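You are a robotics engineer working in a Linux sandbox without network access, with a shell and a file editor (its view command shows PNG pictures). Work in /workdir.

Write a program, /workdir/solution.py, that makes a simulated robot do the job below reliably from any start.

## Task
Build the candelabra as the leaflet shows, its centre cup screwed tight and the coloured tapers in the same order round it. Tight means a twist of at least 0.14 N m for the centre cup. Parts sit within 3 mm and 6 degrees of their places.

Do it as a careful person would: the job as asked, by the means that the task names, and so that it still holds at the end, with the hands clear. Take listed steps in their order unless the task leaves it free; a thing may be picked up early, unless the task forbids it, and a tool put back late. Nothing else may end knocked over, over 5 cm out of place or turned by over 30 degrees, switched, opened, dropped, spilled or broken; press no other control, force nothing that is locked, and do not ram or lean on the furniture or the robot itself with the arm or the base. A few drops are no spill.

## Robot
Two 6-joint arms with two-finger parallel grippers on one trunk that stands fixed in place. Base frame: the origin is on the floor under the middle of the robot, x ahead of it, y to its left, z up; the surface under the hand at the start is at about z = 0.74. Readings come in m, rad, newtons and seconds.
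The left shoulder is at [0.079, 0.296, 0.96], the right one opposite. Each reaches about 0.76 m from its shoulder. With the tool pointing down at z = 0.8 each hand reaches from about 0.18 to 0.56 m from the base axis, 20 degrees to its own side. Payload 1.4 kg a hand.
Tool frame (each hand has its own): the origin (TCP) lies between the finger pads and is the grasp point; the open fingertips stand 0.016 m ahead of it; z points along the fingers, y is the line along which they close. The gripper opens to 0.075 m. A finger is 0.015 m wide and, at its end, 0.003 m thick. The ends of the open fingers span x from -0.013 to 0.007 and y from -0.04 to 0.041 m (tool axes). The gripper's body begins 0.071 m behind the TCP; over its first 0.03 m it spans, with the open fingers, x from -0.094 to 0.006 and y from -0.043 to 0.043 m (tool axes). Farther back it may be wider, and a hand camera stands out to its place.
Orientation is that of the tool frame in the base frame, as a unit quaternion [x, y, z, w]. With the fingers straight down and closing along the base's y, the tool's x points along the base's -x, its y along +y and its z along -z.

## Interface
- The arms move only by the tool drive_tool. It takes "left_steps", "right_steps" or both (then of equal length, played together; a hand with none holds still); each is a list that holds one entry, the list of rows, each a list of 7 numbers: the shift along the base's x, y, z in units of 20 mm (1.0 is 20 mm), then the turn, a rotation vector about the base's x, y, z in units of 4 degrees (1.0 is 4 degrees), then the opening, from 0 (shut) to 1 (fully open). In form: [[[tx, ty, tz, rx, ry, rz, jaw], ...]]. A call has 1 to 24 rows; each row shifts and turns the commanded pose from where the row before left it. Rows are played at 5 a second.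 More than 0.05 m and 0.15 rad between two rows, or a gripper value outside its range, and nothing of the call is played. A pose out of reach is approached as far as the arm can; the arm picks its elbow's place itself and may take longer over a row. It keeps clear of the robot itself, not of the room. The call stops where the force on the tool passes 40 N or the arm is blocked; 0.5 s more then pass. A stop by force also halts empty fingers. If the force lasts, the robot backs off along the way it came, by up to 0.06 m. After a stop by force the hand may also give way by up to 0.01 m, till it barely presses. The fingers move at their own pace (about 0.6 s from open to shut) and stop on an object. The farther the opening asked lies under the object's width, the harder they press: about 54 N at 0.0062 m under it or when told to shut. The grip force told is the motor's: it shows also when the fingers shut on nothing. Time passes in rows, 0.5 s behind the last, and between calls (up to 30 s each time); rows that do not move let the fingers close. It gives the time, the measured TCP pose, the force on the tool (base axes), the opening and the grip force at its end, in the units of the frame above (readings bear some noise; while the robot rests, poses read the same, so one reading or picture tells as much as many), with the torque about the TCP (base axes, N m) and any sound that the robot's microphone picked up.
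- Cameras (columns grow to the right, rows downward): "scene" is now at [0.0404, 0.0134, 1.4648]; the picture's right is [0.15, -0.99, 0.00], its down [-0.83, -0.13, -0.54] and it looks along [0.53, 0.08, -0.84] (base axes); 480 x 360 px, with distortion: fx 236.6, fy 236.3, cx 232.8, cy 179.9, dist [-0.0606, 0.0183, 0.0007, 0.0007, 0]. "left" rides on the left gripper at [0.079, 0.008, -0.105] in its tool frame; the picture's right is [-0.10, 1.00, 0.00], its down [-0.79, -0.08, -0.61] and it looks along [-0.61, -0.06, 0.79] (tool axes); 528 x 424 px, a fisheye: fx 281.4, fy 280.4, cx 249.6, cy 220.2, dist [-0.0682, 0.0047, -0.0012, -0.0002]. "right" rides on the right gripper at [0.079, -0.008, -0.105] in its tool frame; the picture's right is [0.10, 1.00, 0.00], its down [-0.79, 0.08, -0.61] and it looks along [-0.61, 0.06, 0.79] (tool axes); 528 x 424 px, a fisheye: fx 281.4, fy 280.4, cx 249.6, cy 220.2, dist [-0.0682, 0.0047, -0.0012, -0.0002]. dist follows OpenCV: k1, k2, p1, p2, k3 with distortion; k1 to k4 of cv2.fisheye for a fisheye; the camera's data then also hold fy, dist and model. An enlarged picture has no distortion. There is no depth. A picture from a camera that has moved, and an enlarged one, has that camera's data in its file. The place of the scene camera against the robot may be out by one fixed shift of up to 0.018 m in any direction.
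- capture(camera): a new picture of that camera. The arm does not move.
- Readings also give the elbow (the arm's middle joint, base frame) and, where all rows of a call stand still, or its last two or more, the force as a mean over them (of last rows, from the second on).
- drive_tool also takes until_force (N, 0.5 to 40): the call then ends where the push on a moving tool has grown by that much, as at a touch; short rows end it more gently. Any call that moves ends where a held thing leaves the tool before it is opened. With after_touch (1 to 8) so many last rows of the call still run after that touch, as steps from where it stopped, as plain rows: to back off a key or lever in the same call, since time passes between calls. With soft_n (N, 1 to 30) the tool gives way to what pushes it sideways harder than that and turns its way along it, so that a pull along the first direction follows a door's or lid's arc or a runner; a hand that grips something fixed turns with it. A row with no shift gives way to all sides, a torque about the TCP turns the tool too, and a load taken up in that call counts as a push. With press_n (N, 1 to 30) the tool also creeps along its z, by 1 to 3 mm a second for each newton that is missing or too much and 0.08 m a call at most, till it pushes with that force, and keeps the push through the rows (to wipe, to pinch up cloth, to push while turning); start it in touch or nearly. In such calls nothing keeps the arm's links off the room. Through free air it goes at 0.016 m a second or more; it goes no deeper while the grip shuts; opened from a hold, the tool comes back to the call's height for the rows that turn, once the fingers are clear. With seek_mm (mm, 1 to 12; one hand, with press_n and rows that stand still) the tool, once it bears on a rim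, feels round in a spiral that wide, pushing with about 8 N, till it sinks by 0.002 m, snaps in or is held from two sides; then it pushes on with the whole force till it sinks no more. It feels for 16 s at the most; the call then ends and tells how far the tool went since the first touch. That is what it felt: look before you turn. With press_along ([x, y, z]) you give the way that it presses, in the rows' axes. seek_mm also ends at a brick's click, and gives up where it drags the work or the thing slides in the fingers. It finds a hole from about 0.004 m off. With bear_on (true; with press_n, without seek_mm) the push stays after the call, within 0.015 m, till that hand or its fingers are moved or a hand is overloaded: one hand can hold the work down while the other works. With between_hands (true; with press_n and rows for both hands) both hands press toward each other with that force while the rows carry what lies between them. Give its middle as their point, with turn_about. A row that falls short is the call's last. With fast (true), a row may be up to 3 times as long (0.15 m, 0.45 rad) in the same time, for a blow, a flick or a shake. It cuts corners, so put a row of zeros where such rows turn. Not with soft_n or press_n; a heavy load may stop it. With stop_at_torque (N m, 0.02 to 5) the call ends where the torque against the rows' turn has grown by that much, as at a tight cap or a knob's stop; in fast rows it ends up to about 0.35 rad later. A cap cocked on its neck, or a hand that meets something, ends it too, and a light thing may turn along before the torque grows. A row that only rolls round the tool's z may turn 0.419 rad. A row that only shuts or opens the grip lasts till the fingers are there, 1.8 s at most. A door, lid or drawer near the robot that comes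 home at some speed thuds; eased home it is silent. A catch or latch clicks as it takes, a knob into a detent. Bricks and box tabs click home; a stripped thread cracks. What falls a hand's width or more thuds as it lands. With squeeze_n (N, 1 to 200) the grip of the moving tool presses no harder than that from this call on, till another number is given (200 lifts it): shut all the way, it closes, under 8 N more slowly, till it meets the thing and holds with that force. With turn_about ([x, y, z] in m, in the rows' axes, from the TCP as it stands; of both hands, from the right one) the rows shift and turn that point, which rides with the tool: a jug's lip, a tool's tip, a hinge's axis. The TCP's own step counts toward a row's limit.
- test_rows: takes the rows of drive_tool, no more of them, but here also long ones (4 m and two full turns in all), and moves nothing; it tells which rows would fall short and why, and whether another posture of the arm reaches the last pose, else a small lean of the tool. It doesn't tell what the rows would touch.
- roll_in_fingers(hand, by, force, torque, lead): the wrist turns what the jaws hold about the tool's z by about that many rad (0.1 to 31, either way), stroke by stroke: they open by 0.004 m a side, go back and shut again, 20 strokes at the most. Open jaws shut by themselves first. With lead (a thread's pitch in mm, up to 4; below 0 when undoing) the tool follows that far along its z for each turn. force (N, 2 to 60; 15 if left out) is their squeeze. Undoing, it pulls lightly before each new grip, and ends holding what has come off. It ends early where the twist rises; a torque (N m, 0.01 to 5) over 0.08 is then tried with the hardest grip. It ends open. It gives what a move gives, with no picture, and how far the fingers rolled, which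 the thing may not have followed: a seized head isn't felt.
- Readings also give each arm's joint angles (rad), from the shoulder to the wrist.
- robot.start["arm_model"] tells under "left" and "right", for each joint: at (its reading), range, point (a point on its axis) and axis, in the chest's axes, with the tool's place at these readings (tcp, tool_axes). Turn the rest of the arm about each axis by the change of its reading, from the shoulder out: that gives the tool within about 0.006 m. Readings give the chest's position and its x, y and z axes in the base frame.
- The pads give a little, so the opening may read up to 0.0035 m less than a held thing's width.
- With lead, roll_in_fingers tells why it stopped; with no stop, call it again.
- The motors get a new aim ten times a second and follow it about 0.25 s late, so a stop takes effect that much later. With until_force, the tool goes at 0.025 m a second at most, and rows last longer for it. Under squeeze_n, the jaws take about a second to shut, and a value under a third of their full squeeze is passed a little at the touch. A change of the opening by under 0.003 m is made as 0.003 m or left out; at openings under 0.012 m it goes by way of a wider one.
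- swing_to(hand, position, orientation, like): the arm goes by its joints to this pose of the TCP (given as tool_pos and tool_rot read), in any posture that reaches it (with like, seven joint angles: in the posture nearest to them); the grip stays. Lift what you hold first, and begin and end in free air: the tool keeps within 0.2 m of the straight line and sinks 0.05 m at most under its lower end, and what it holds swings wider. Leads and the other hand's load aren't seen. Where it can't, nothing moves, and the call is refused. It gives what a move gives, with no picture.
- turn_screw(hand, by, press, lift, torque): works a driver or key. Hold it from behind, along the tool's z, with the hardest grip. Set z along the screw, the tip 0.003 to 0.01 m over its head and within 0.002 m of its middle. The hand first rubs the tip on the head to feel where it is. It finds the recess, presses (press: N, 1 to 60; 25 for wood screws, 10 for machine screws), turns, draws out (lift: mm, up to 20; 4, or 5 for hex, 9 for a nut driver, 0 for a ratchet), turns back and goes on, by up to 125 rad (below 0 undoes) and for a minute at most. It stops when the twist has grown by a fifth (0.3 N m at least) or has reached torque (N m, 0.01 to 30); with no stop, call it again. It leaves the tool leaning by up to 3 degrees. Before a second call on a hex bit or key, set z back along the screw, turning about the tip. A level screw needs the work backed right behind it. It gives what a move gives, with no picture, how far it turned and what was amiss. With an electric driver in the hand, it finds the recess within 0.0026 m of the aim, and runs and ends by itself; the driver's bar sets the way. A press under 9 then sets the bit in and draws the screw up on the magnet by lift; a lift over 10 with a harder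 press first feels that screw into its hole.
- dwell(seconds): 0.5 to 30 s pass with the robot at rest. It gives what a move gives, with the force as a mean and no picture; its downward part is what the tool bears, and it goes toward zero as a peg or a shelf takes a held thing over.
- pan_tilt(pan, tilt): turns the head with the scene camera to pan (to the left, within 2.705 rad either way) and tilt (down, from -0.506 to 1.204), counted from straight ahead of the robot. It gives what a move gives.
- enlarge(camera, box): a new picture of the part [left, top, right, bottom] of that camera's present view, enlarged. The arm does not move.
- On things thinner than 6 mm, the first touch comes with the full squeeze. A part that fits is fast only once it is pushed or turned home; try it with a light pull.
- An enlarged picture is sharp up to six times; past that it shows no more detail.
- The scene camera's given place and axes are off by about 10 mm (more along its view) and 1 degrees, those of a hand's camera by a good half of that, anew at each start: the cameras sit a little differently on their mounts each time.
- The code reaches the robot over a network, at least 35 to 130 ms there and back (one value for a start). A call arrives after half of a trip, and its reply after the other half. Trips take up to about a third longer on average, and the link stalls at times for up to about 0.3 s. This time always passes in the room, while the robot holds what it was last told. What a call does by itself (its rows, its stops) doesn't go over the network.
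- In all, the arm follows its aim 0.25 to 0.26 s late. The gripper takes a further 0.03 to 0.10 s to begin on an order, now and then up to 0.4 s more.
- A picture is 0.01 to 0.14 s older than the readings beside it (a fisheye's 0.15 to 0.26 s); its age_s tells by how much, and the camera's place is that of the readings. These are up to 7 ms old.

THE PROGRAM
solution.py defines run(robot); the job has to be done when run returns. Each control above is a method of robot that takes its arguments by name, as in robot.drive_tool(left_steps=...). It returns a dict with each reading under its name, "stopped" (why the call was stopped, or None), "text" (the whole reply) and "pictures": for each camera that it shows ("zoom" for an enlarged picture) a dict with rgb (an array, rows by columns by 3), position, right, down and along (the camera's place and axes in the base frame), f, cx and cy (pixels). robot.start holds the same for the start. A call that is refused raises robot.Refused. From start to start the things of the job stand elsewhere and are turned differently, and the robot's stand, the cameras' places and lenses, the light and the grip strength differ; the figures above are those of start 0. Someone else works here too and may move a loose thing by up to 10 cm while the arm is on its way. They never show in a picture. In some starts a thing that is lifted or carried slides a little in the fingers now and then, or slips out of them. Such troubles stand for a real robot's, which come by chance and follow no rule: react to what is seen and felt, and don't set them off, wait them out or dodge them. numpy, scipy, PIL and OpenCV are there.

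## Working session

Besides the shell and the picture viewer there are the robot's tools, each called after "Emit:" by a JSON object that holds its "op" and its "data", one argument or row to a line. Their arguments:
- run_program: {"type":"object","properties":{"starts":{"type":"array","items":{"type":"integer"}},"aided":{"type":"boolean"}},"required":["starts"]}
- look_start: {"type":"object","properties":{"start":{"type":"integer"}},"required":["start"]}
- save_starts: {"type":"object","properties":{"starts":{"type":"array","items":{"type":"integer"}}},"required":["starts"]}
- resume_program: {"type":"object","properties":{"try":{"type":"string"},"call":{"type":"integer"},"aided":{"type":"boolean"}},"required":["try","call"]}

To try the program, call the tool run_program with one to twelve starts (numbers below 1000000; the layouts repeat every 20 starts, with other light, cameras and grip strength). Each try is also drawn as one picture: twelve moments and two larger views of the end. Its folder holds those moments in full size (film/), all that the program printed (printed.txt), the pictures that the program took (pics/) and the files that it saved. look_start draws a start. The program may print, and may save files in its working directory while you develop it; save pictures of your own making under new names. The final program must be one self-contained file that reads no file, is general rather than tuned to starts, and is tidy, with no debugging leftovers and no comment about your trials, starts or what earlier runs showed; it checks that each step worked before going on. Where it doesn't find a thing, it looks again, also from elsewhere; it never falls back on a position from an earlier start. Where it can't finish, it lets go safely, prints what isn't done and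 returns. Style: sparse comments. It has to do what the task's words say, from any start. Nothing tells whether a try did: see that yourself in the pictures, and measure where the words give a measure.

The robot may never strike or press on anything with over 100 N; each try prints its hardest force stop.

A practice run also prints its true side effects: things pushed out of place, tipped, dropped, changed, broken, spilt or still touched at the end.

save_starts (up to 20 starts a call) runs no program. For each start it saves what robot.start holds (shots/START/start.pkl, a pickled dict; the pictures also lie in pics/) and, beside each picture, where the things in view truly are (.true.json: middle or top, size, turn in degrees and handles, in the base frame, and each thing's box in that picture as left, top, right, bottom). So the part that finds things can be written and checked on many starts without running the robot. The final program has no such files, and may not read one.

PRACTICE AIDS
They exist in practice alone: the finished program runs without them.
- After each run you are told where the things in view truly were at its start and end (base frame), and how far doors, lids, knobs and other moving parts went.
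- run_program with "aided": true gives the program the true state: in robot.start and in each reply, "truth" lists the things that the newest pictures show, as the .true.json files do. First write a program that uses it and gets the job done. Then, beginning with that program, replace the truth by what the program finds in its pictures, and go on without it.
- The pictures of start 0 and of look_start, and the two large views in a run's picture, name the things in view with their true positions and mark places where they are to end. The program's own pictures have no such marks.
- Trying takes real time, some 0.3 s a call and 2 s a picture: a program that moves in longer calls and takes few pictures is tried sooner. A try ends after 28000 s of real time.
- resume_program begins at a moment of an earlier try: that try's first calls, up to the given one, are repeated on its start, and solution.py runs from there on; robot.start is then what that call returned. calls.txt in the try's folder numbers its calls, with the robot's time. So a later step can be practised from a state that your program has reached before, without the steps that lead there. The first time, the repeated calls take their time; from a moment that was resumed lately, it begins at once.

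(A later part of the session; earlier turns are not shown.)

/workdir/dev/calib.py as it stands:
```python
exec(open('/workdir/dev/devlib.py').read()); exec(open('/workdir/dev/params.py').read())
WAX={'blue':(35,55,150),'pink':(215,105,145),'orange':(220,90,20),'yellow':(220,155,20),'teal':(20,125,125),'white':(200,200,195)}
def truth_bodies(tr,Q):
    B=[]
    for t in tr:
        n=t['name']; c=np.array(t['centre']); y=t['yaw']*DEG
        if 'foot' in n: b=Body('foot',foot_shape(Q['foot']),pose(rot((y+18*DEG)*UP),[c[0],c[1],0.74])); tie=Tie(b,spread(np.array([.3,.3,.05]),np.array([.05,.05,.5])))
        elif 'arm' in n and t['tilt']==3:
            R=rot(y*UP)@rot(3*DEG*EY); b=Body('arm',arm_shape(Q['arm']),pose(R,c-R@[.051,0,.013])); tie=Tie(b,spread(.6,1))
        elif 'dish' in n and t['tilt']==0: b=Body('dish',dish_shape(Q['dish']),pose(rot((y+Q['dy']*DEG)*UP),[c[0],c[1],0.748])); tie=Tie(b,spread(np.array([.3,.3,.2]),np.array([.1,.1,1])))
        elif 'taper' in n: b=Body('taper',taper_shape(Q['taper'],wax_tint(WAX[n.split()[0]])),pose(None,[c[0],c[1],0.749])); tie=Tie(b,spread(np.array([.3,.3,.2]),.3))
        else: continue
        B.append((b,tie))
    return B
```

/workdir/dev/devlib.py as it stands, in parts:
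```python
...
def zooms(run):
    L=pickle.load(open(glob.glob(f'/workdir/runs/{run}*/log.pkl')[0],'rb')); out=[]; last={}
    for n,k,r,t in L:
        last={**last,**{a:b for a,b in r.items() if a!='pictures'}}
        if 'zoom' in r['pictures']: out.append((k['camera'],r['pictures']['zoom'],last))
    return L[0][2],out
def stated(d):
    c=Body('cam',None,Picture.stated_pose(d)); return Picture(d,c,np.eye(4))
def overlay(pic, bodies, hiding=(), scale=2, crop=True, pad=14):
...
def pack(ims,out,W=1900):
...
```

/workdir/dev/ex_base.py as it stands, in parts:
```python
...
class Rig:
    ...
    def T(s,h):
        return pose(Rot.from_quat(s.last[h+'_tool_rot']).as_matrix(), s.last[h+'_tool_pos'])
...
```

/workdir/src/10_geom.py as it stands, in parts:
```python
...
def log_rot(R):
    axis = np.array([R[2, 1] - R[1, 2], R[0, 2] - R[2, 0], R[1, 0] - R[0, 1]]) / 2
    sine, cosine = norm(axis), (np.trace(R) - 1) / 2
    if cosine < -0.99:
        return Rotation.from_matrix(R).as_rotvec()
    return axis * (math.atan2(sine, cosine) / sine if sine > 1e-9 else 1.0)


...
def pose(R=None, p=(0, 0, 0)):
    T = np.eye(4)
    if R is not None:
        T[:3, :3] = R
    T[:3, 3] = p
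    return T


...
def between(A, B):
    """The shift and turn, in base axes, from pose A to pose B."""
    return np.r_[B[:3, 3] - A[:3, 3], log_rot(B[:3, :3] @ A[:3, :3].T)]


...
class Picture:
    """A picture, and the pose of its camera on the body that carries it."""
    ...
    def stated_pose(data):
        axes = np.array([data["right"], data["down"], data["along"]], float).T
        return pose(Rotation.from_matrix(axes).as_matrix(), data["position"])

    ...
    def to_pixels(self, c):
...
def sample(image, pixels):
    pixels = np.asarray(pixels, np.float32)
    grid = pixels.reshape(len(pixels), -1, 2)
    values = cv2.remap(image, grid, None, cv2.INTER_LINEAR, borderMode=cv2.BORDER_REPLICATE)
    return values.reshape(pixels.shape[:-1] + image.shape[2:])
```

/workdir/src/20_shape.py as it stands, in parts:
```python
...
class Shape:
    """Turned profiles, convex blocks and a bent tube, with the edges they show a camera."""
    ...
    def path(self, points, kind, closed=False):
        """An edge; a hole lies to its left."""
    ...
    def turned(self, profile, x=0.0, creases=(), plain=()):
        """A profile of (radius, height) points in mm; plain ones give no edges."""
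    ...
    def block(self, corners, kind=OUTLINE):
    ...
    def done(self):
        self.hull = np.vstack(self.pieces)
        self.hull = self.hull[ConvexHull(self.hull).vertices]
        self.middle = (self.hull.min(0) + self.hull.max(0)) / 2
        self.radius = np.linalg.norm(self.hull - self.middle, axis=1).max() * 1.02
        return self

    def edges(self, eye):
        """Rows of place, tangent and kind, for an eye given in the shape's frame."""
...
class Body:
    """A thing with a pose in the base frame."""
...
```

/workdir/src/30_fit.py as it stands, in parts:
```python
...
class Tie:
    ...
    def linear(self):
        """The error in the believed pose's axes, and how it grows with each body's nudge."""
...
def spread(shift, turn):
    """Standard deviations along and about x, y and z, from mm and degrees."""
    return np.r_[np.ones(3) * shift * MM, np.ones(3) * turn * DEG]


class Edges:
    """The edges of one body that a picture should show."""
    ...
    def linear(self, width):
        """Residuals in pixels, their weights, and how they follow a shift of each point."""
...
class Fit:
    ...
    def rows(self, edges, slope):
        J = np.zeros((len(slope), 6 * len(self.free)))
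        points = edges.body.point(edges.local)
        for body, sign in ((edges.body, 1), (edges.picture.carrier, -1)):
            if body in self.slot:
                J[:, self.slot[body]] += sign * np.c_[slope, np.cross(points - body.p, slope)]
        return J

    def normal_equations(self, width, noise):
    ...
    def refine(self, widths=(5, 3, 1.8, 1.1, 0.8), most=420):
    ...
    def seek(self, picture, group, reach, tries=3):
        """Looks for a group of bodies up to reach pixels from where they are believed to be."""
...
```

View /workdir/tmp/a.png

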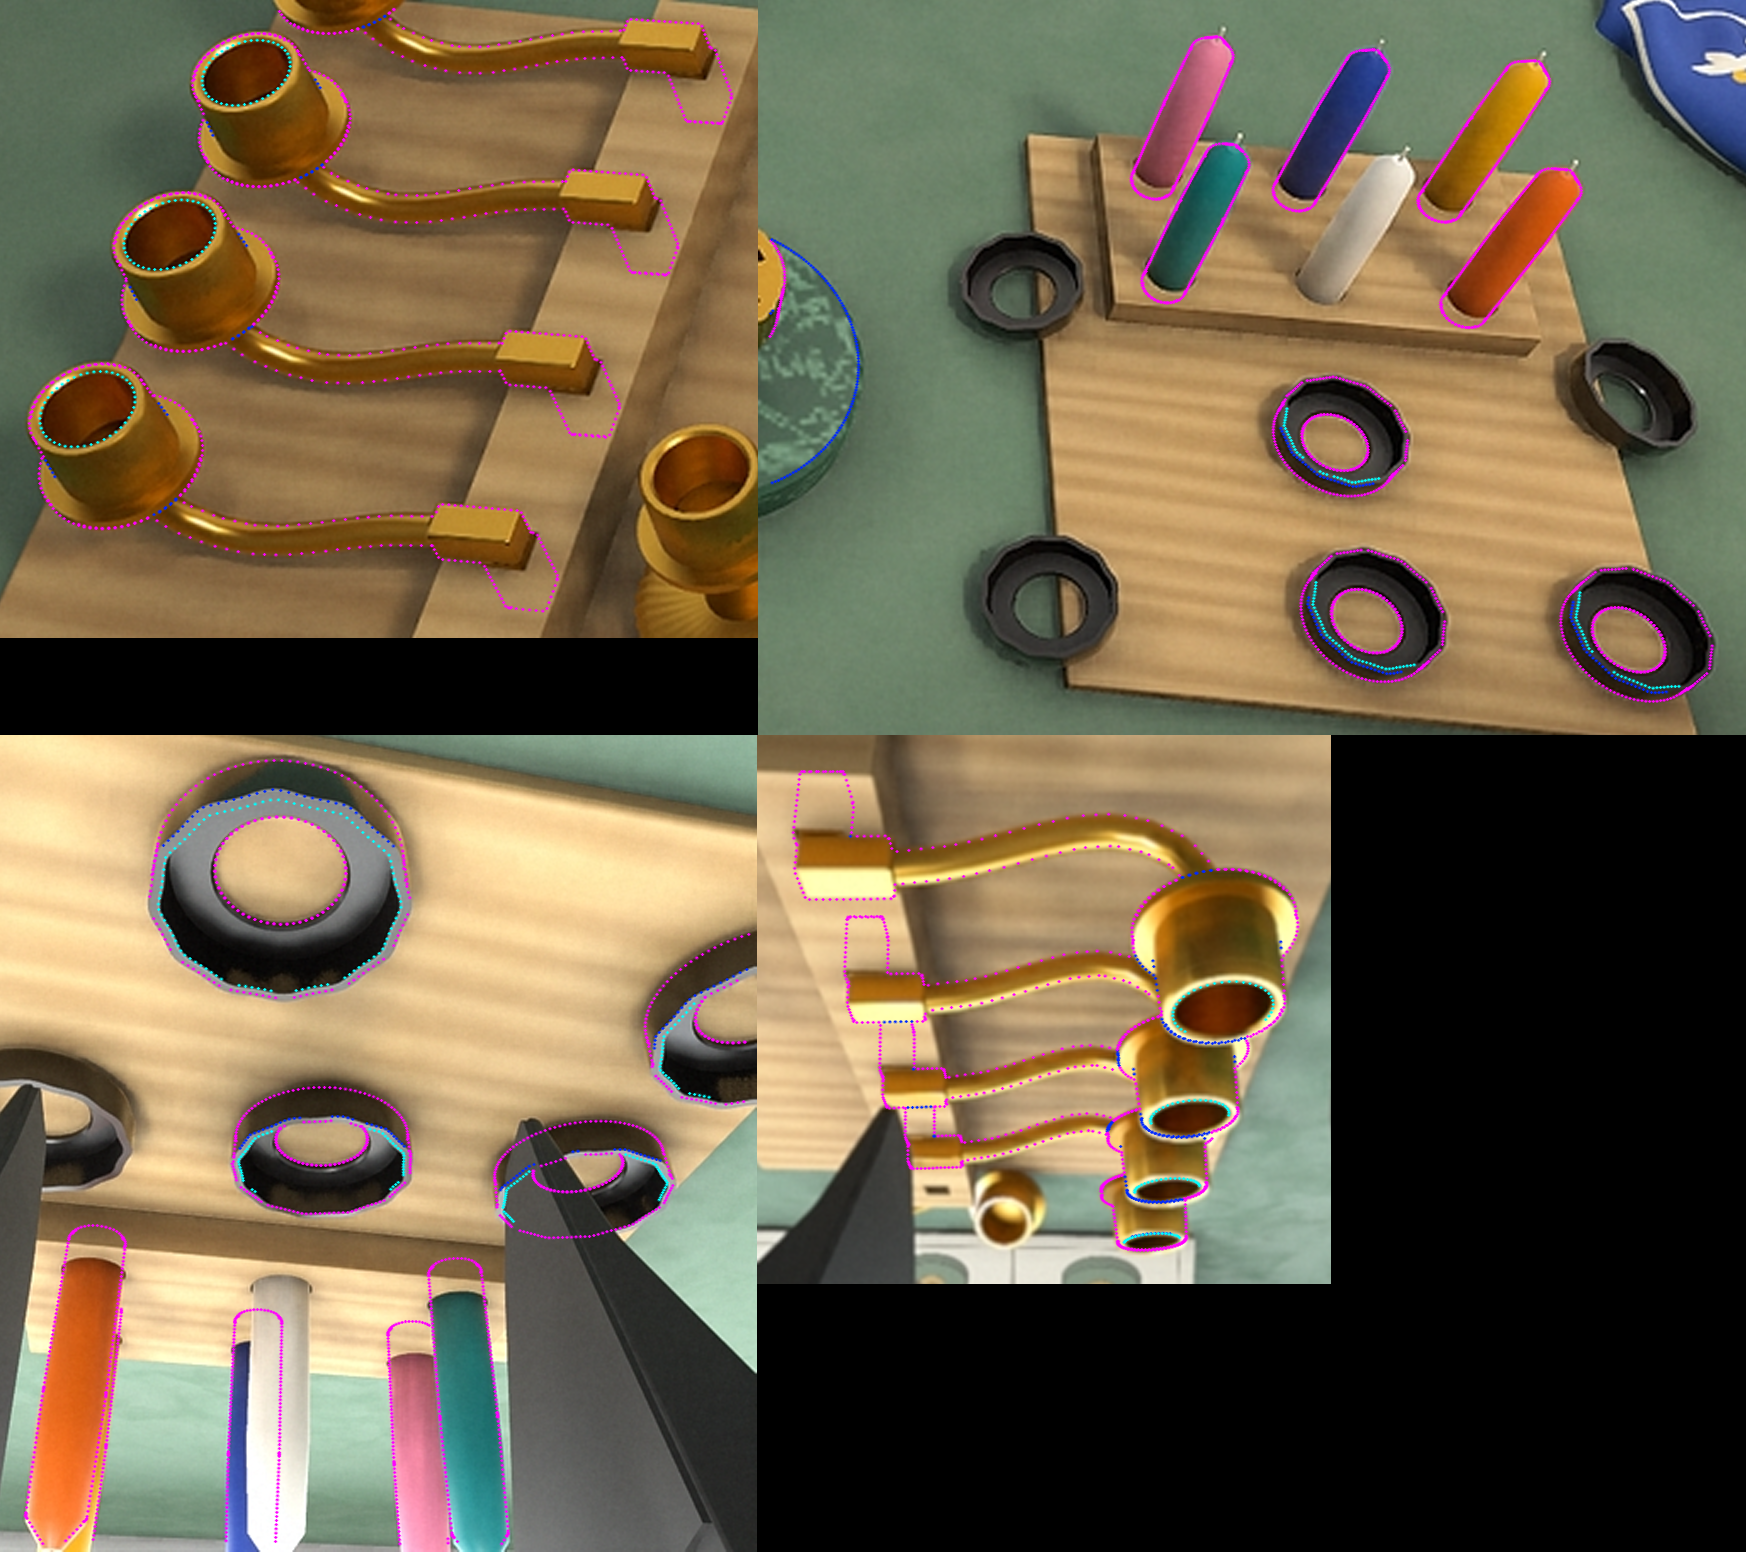

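```bash
cd /workdir; cat >> dev/params.py <<'E'
def hand_shape(q,w):
    s=Shape(black_tint,2*MM); zs=(16,2,-20,-45,-71)
    for sg in (-1,1):
        secs=[[[x,sg*(w/2+y),z] for x,y in ((q['xh%d'%i],q['g%d'%i]),(q['xh%d'%i],q['t%d'%i]),(q['xl%d'%i],q['g%d'%i]),(q['xl%d'%i],q['u%d'%i]))] for i,z in enumerate(zs)]
        for a,b in zip(secs,secs[1:]):
            s.block(np.array(a+b)*MM,None)
            for k in range(4): s.path(np.array([a[k],b[k]])*MM,OUTLINE)
        s.path(np.array([secs[0][k] for k in (0,1,3,2)])*MM,OUTLINE,True)
    s.box((-94,-43,-101),(6,43,-71),None)
    s.turned([(0,-101),(30,-101),(30,-190),(0,-190)],-0.044,plain=(0,1,2,3))
    return s.done()
HANDQ=dict(xh0=4,xh1=5,xh2=5,xh3=5,xh4=5,xl0=-5,xl1=-13,xl2=-30,xl3=-52,xl4=-90,g0=0,g1=0,g2=0,g3=1,g4=2,t0=2.5,t1=4,t2=9,t3=16,t4=24,u0=2.5,u1=4,u2=7,u3=12,u4=22)
def board_shape(q):
    s=Shape(wood_tint,3*MM)
    s.box((q['x0'],q['y0'],0),(q['x1'],q['y1'],8)); s.box((q['a0'],q['b0'],8),(q['a1'],q['b1'],q['h']),CREASE)
    return s.done()
E
cat > tmp/t.py <<'E'
exec(open('/workdir/dev/calib.py').read())
s2,Z2=zooms('006_start2'); fits=[]; ims=[]
def TT(l,h): return pose(Rotation.from_quat(l[h+'_tool_rot']).as_matrix(),l[h+'_tool_pos'])
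for i in (0,1,2,3,4,5,6,7,16):
    cam,d,l=Z2[i]; h='right' if cam=='right' else 'left'; w=l[h+'_gripper_width']*1000; P=stated(d)
    b=Body('hand',hand_shape(HANDQ,w),TT(l,h)); b.w=w; T0=b.T.copy()
    F=Fit([P],[b],[Tie(b,spread(15,4) if cam=='scene' else spread(4,.5))]); F.seek(P,[b],50,5); F.refine((8,6,5,3,2,1)); fits.append((F,[b]))
import types
q=dict(HANDQ); names=[n for n in q if n not in('g0','g1','xh1')]
from scipy.spatial import cKDTree
def adjust2(q,widths):
  for w_ in widths:
    A=np.eye(len(names))/4.**2; bb=np.array([HANDQ[n]-q[n] for n in names])/4.**2
    for F,(b,) in fits:
        b.shape=base=hand_shape(q,b.w); pert=[hand_shape({**q,n:q[n]+1e-3},b.w).fixed[:,:3] for n in names]
        F.refine((w_*1.5,w_),900); H,g=F.normal_equations(w_,w_); e=F.edges[0]; r0=base.fixed[:,:3]
        idx=cKDTree(r0).query(e.local)[1]; gaps,w,slope=e.linear(w_); w=w/(1.3*w_**2+(0.25*MM)**2*(slope**2).sum(1))
        S=np.array([(((p-r0)[idx]@b.T[:3,:3].T)*slope).sum(1)/1e-3 if len(p)==len(r0) else 0*gaps for p in pert]).T
        J=F.rows(e,slope); C=J.T@(S*w[:,None]); K=np.linalg.solve(H,C); A+=S.T@(S*w[:,None])-C.T@K; bb+=S.T@(w*gaps)-K.T@g
    for n,s in zip(names,np.linalg.solve(A,bb)): q[n]+=s
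adjust2(q,(6,5,4,3,3,2,2,1.5,1,1))
print({k:round(float(v),1) for k,v in q.items()}); pickle.dump(q,open('tmp/handq.pkl','wb'))
for F,(b,) in fits: print(round(F.match,2),F.ties[0].linear()[0]*[1e3,1e3,1e3,57,57,57])
pack([overlay(F.pictures[0],b,scale=2.4 if k<5 else 1) for k,(F,b) in enumerate(fits)],'tmp/a.png')
E
python3 tmp/t.py | sed 's/np.float64//g'
```

```text
{'xh0': 2.8, 'xh1': 5.0, 'xh2': 6.5, 'xh3': 5.2, 'xh4': 10.5, 'xl0': -7.9, 'xl1': -20.6, 'xl2': -35.0, 'xl3': -53.6, 'xl4': -103.2, 'g0': 0.0, 'g1': 0.0, 'g2': 0.3, 'g3': 1.4, 'g4': 5.0, 't0': 2.3, 't1': 3.2, 't2': 7.4, 't3': 19.8, 't4': 22.1, 'u0': -0.1, 'u1': -0.0, 'u2': 6.9, 'u3': 21.3, 'u4': 28.3}
0.8 [38.8952 23.5681  2.1556 -0.1084  2.94   -0.0157]
0.71 [-8.2152  1.8573  2.5541  2.6681  5.1918 -5.4094]
0.78 [20.1419 38.0106  4.3835 -1.2912  6.1049 -5.0378]
0.78 [16.5062 31.8283  3.9983  3.9242  4.4637  4.6893]
0.74 [-4.4574 -0.2287  2.5403  1.6829 -0.5832  0.2258]
0.59 [ 2.1995  1.273   2.3917  0.209  -0.0389 -0.4296]
0.74 [ 0.2375  0.9579  6.1927  0.5083 -0.133  -0.4016]
0.8 [-1.6896  0.7922  8.4056  0.4296  0.4965 -0.6471]
0.78 [-3.046  -4.3302 -4.2054  0.8676  0.1598 -0.2291]
```

View /workdir/tmp/a.png

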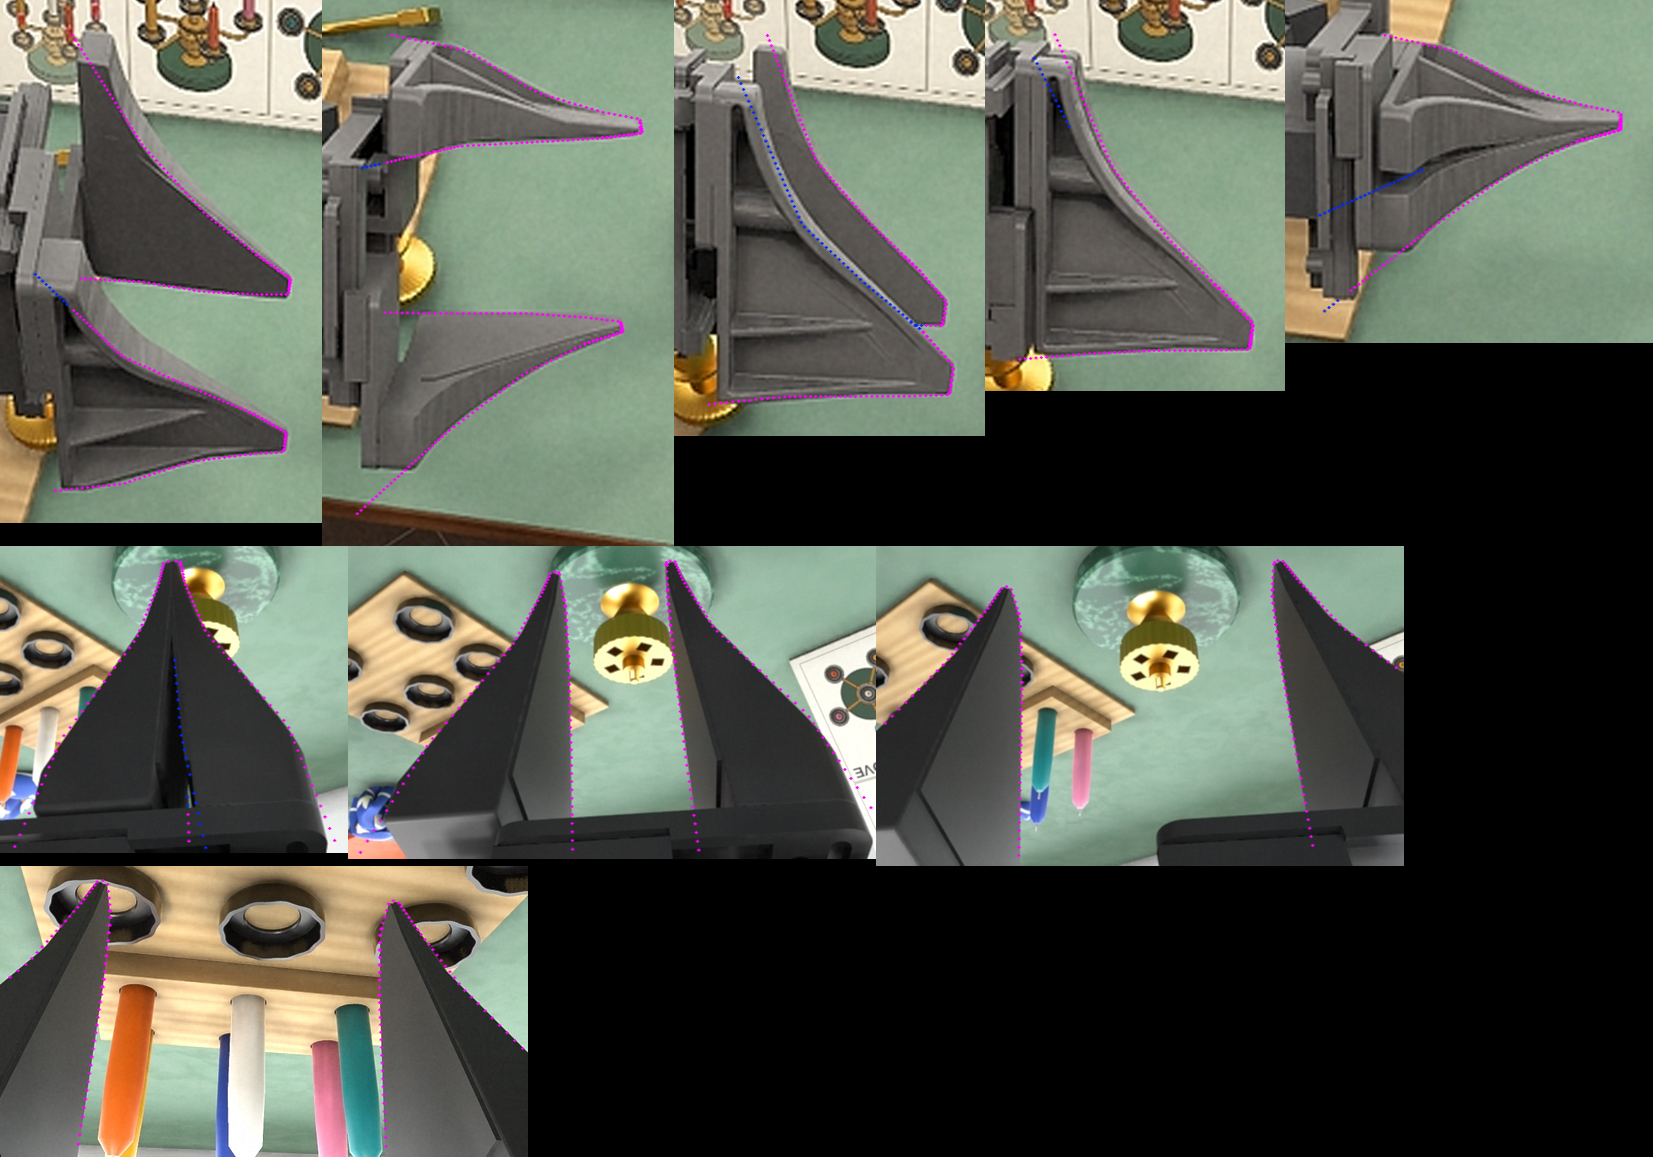

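```bash
cd /workdir; python3 - <<'E'
p='dev/params.py'; s=open(p).read()
s=s.replace("zs=(16,2,-20,-45,-71)","zs=(16,4,-10,-25,-42,-58,-71)")
a=s.index("HANDQ="); b=s.index("def board_shape")
s=s[:a]+"""HANDQ={}
for i,v in enumerate(zip((4.5,5,5,5,5,5,5),(-5,-15,-26,-38,-52,-80,-94),(0,0,0,.5,1.3,2.5,3),(2.5,3.3,5.5,9.5,17,25,25),(2.5,3.3,5.5,9.5,17,25,25))):
    HANDQ.update({k+str(i):x for k,x in zip(('xh','xl','g','t','u'),v)})
"""+s[b:]
open(p,'w').write(s)
E
cat > tmp/t.py <<'E'
exec(open('/workdir/dev/calib.py').read())
from scipy.spatial import cKDTree
s2,Z2=zooms('006_start2'); fits=[]
def TT(l,h): return pose(Rotation.from_quat(l[h+'_tool_rot']).as_matrix(),l[h+'_tool_pos'])
class PF(Fit):
    def trace(s,most=420): s.edges=[Edges(p,b,[b],most) for p,b in zip(s.pictures,s.shown)]
def mk(w,T):
    b=Body('hand',hand_shape(HANDQ,w),T); b.w=w; return b
for i in (0,1,2,3,4):
    cam,d,l=Z2[i]; P=stated(d); b=mk(l['left_gripper_width']*1000,TT(l,'left'))
    F=PF([P],[b],[Tie(b,spread(15,4))]); F.seek(P,[b],50,5); F.refine((8,6,5,3,2,1)); fits.append(F)
NOM={h:np.mean([inv(TT(s,h))@Picture.stated_pose(s['pictures'][h]) for s in [pickle.load(open(f'shots/{i}/start.pkl','rb')) for i in range(20)]],0) for h in HANDS}
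for h in HANDS: NOM[h][:3,:3]=Rotation.from_matrix(NOM[h][:3,:3]).as_matrix()
def group(h,items):
    c=Body('c',None,NOM[h].copy()); P=[Picture(d,c,np.eye(4)) for d,w in items]; B=[mk(w,np.eye(4)) for d,w in items]
    F=PF(P,B,[Tie(c,spread(4,.5))]); F.seek(P[0],B[:1],30,3); F.refine((5,3,2,1)); fits.append(F)
group('left',[(Z2[i][1],Z2[i][2]['left_gripper_width']*1000) for i in (7,5,6,9,10)])
group('right',[(Z2[i][1],Z2[i][2]['right_gripper_width']*1000) for i in (16,17)])
for i in range(0,20):
    s=pickle.load(open(f'shots/{i}/start.pkl','rb'))
    for h in HANDS:
        d=s['pictures'][h]; P=stated(d); g=np.dstack(np.meshgrid(np.arange(528),np.arange(424))).astype(float)
        c=np.dstack([(g-[264,200])/300,np.ones((424,528))]); im=sample(d['rgb'],P.to_pixels(c))
        if i%2==(h=='left'): group(h,[(dict(rgb=im,f=300,cx=264,cy=200),s[h+'_gripper_width']*1000)])
q=dict(HANDQ); names=list(q)
for w_ in (4,3,3,2,2,1.5,1,1):
    A=np.eye(len(names))/2.**2; bb=np.array([HANDQ[n]-q[n] for n in names])/2.**2; cache={}
    for F in fits:
        for b in F.shown:
            k=round(b.w*2)/2
            if k not in cache: cache[k]=(hand_shape(q,k),[hand_shape({**q,n:q[n]+1e-3},k).fixed[:,:3] for n in names])
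            b.shape=cache[k][0]
        F.refine((w_*1.5,w_),900); H,g=F.normal_equations(w_,w_); C=0
        for e in F.edges:
            b=e.body; r0=b.shape.fixed[:,:3]; pert=cache[round(b.w*2)/2][1]
            idx=cKDTree(r0).query(e.local)[1]; gaps,w,slope=e.linear(w_); w=w/(1.3*w_**2+(0.25*MM)**2*(slope**2).sum(1))
            S=np.array([(((p-r0)[idx]@b.T[:3,:3].T)*slope).sum(1)/1e-3 if len(p)==len(r0) else 0*gaps for p in pert]).T
            J=F.rows(e,slope); C=C+J.T@(S*w[:,None]); A+=S.T@(S*w[:,None]); bb+=S.T@(w*gaps)
        K=np.linalg.solve(H,C); A-=C.T@K; bb-=K.T@g
    for n,s in zip(names,np.linalg.solve(A,bb)): q[n]+=s
for k in ('xh','xl','g','t','u'): print(k,[round(float(q[k+str(i)]),1) for i in range(7)])
pickle.dump((q,NOM),open('tmp/handq.pkl','wb'))
E=np.array([between(F.ties[0].T,F.ties[0].body.T)*[1e3,1e3,1e3,57,57,57] for F in fits[5:]]); print(E[:2],E.mean(0),E.std(0),np.round([F.match for F in fits],2)); print(NOM['left'],log_rot(NOM['left'][:3,:3]),log_rot(NOM['right'][:3,:3]),NOM['right'][:3,3])
pack([overlay(P,[b],scale=1.2) for P,b in list(zip(fits[5].pictures,fits[5].shown))[:3]]+[overlay(F.pictures[0],F.shown,scale=2) for F in fits[1:3]+fits[8:9]],'tmp/a.png')
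E
python3 tmp/t.py | sed 's/np.float64//g'
```

```text
xh [4.6, 7.0, 5.5, 7.1, 6.4, 8.6, 4.5]
xl [-5.6, -14.5, -26.5, -37.9, -51.1, -88.0, -92.3]
g [0.2, -0.4, 0.2, 0.7, 1.2, 3.6, 3.3]
t [2.9, 3.3, 6.8, 10.8, 19.0, 22.5, 23.4]
u [-0.0, 3.4, 5.5, 11.0, 19.5, 24.6, 22.2]
[[ 3.6779 -0.5741 -9.1172 -0.2505  0.1415  0.5081]
 [ 3.7319  1.8415  3.2058 -1.0104  0.5686  0.1048]] [-0.5289 -0.1891  0.2137 -0.3457  0.0132  0.0651] [4.2899 3.0255 6.2293 0.3463 0.3589 0.4058] [0.82 0.8  0.79 0.76 0.82 0.75 0.84 0.75 0.77 0.76 0.8  0.77 0.78 0.78 0.82 0.77 0.82 0.79 0.8  0.8  0.79 0.74 0.81 0.79 0.8  0.77 0.8 ]
[[-0.0977 -0.7869 -0.6093  0.0791]
 [ 0.9952 -0.0773 -0.0598  0.0081]
 [ 0.     -0.6122  0.7907 -0.1052]
 [ 0.      0.      0.      1.    ]] [-0.4965 -0.5476  1.6018] [-0.5336 -0.4838  1.4149] [ 0.0792 -0.0083 -0.1057]
```

View /workdir/tmp/a.png

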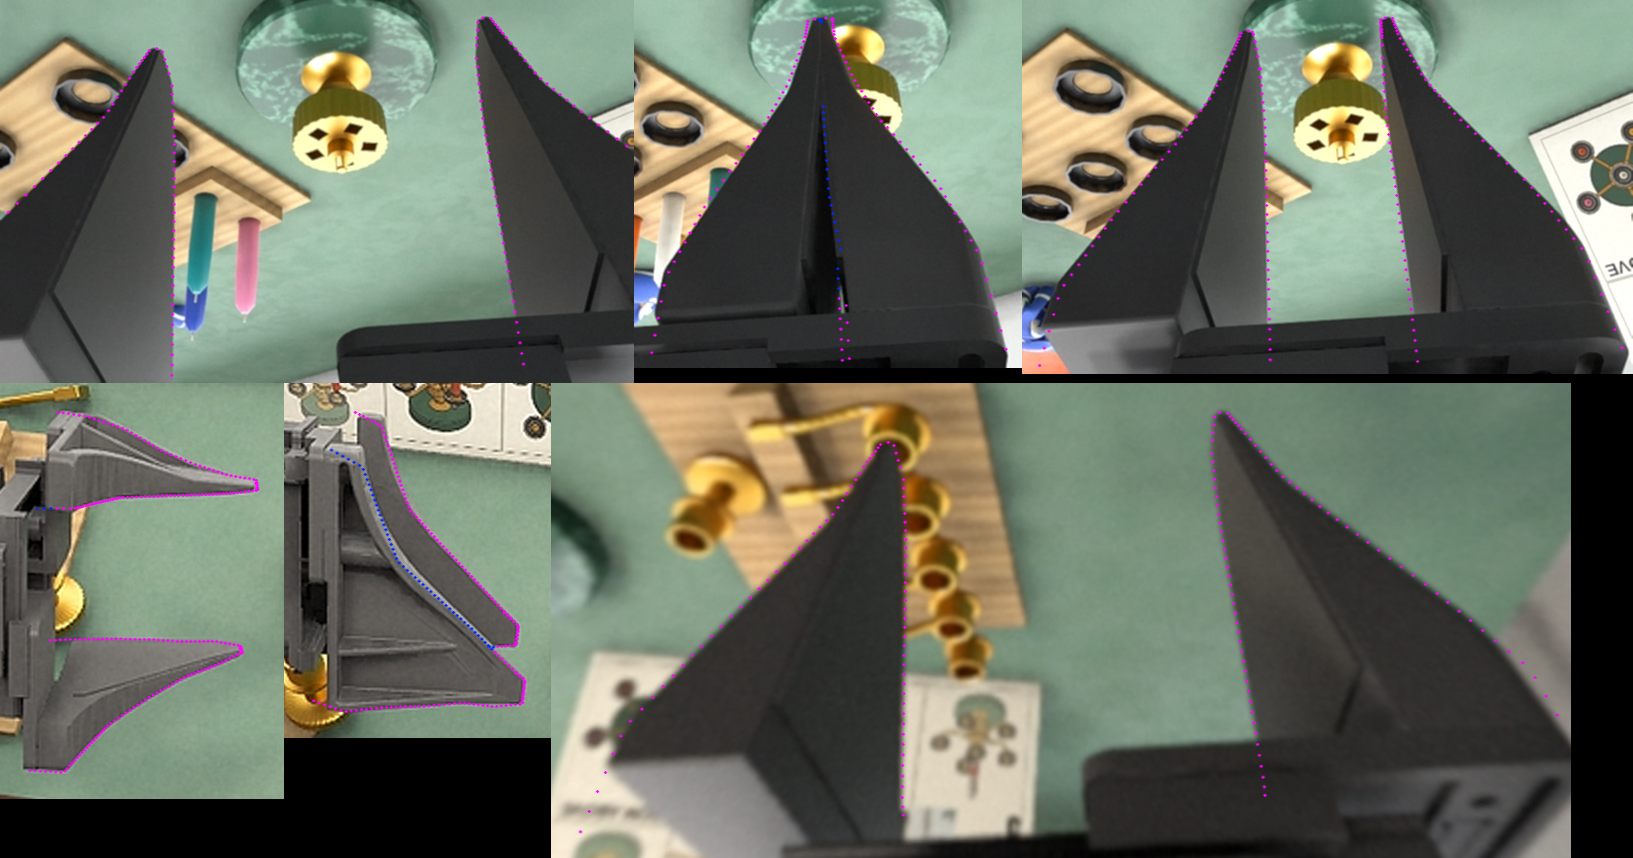

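```bash
cd /workdir && ls -la . src dev tmp && wc -l src/*.py dev/*.py
```

```text
.:
total 48
drwxr-xr-x  9 agent agent 4096 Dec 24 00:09 .
drwxr-xr-x 22 root  root  4096 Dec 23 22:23 ..
drwxr-xr-x  2 agent agent 4096 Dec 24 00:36 dev
drwxr-xr-x  2 agent agent 4096 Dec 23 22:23 pics
drwxr-xr-x 10 agent agent 4096 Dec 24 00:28 runs
drwxr-xr-x 22 agent agent 4096 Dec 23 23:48 shots
-rw-r--r--  1 agent agent 5199 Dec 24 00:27 solution.py
drwxr-xr-x  2 agent agent 4096 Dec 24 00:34 src
drwxr-xr-x  3 agent agent 4096 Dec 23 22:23 start0
drwxr-xr-x  2 agent agent 4096 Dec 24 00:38 tmp

dev:
total 28
drwxr-xr-x 2 agent agent 4096 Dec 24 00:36 .
drwxr-xr-x 9 agent agent 4096 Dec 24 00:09 ..
-rw-r--r-- 1 agent agent 1084 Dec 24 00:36 calib.py
-rw-r--r-- 1 agent agent 1971 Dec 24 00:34 devlib.py
-rw-r--r-- 1 agent agent 2901 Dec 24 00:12 ex_base.py
-rw-r--r-- 1 agent agent 5507 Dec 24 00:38 params.py

src:
total 40
drwxr-xr-x 2 agent agent  4096 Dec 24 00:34 .
drwxr-xr-x 9 agent agent  4096 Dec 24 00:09 ..
-rw-r--r-- 1 agent agent  4996 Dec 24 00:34 10_geom.py
-rw-r--r-- 1 agent agent  7674 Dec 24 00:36 20_shape.py
-rw-r--r-- 1 agent agent 14002 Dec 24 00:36 30_fit.py

tmp:
total 9464
drwxr-xr-x 2 agent agent    4096 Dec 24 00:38 .
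drwxr-xr-x 9 agent agent    4096 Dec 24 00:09 ..
-rw-r--r-- 1 agent agent    1383 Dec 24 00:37 Q.pkl
-rw-r--r-- 1 agent agent 1628281 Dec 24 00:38 a.png
-rw-r--r-- 1 agent agent 2876755 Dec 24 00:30 b.png
-rw-r--r-- 1 agent agent     411 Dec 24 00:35 footq.pkl
-rw-r--r-- 1 agent agent    1328 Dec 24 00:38 handq.pkl
-rw-r--r-- 1 agent agent 2620469 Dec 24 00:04 m0.png
-rw-r--r-- 1 agent agent 2523772 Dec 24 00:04 m1.png
-rw-r--r-- 1 agent agent     806 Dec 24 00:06 mont.py
-rw-r--r-- 1 agent agent     438 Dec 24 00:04 montage.py
-rw-r--r-- 1 agent agent    3195 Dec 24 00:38 t.py
  171 src/10_geom.py
  163 src/20_shape.py
  297 src/30_fit.py
   14 dev/calib.py
   42 dev/devlib.py
   59 dev/ex_base.py
   83 dev/params.py
  829 total
```

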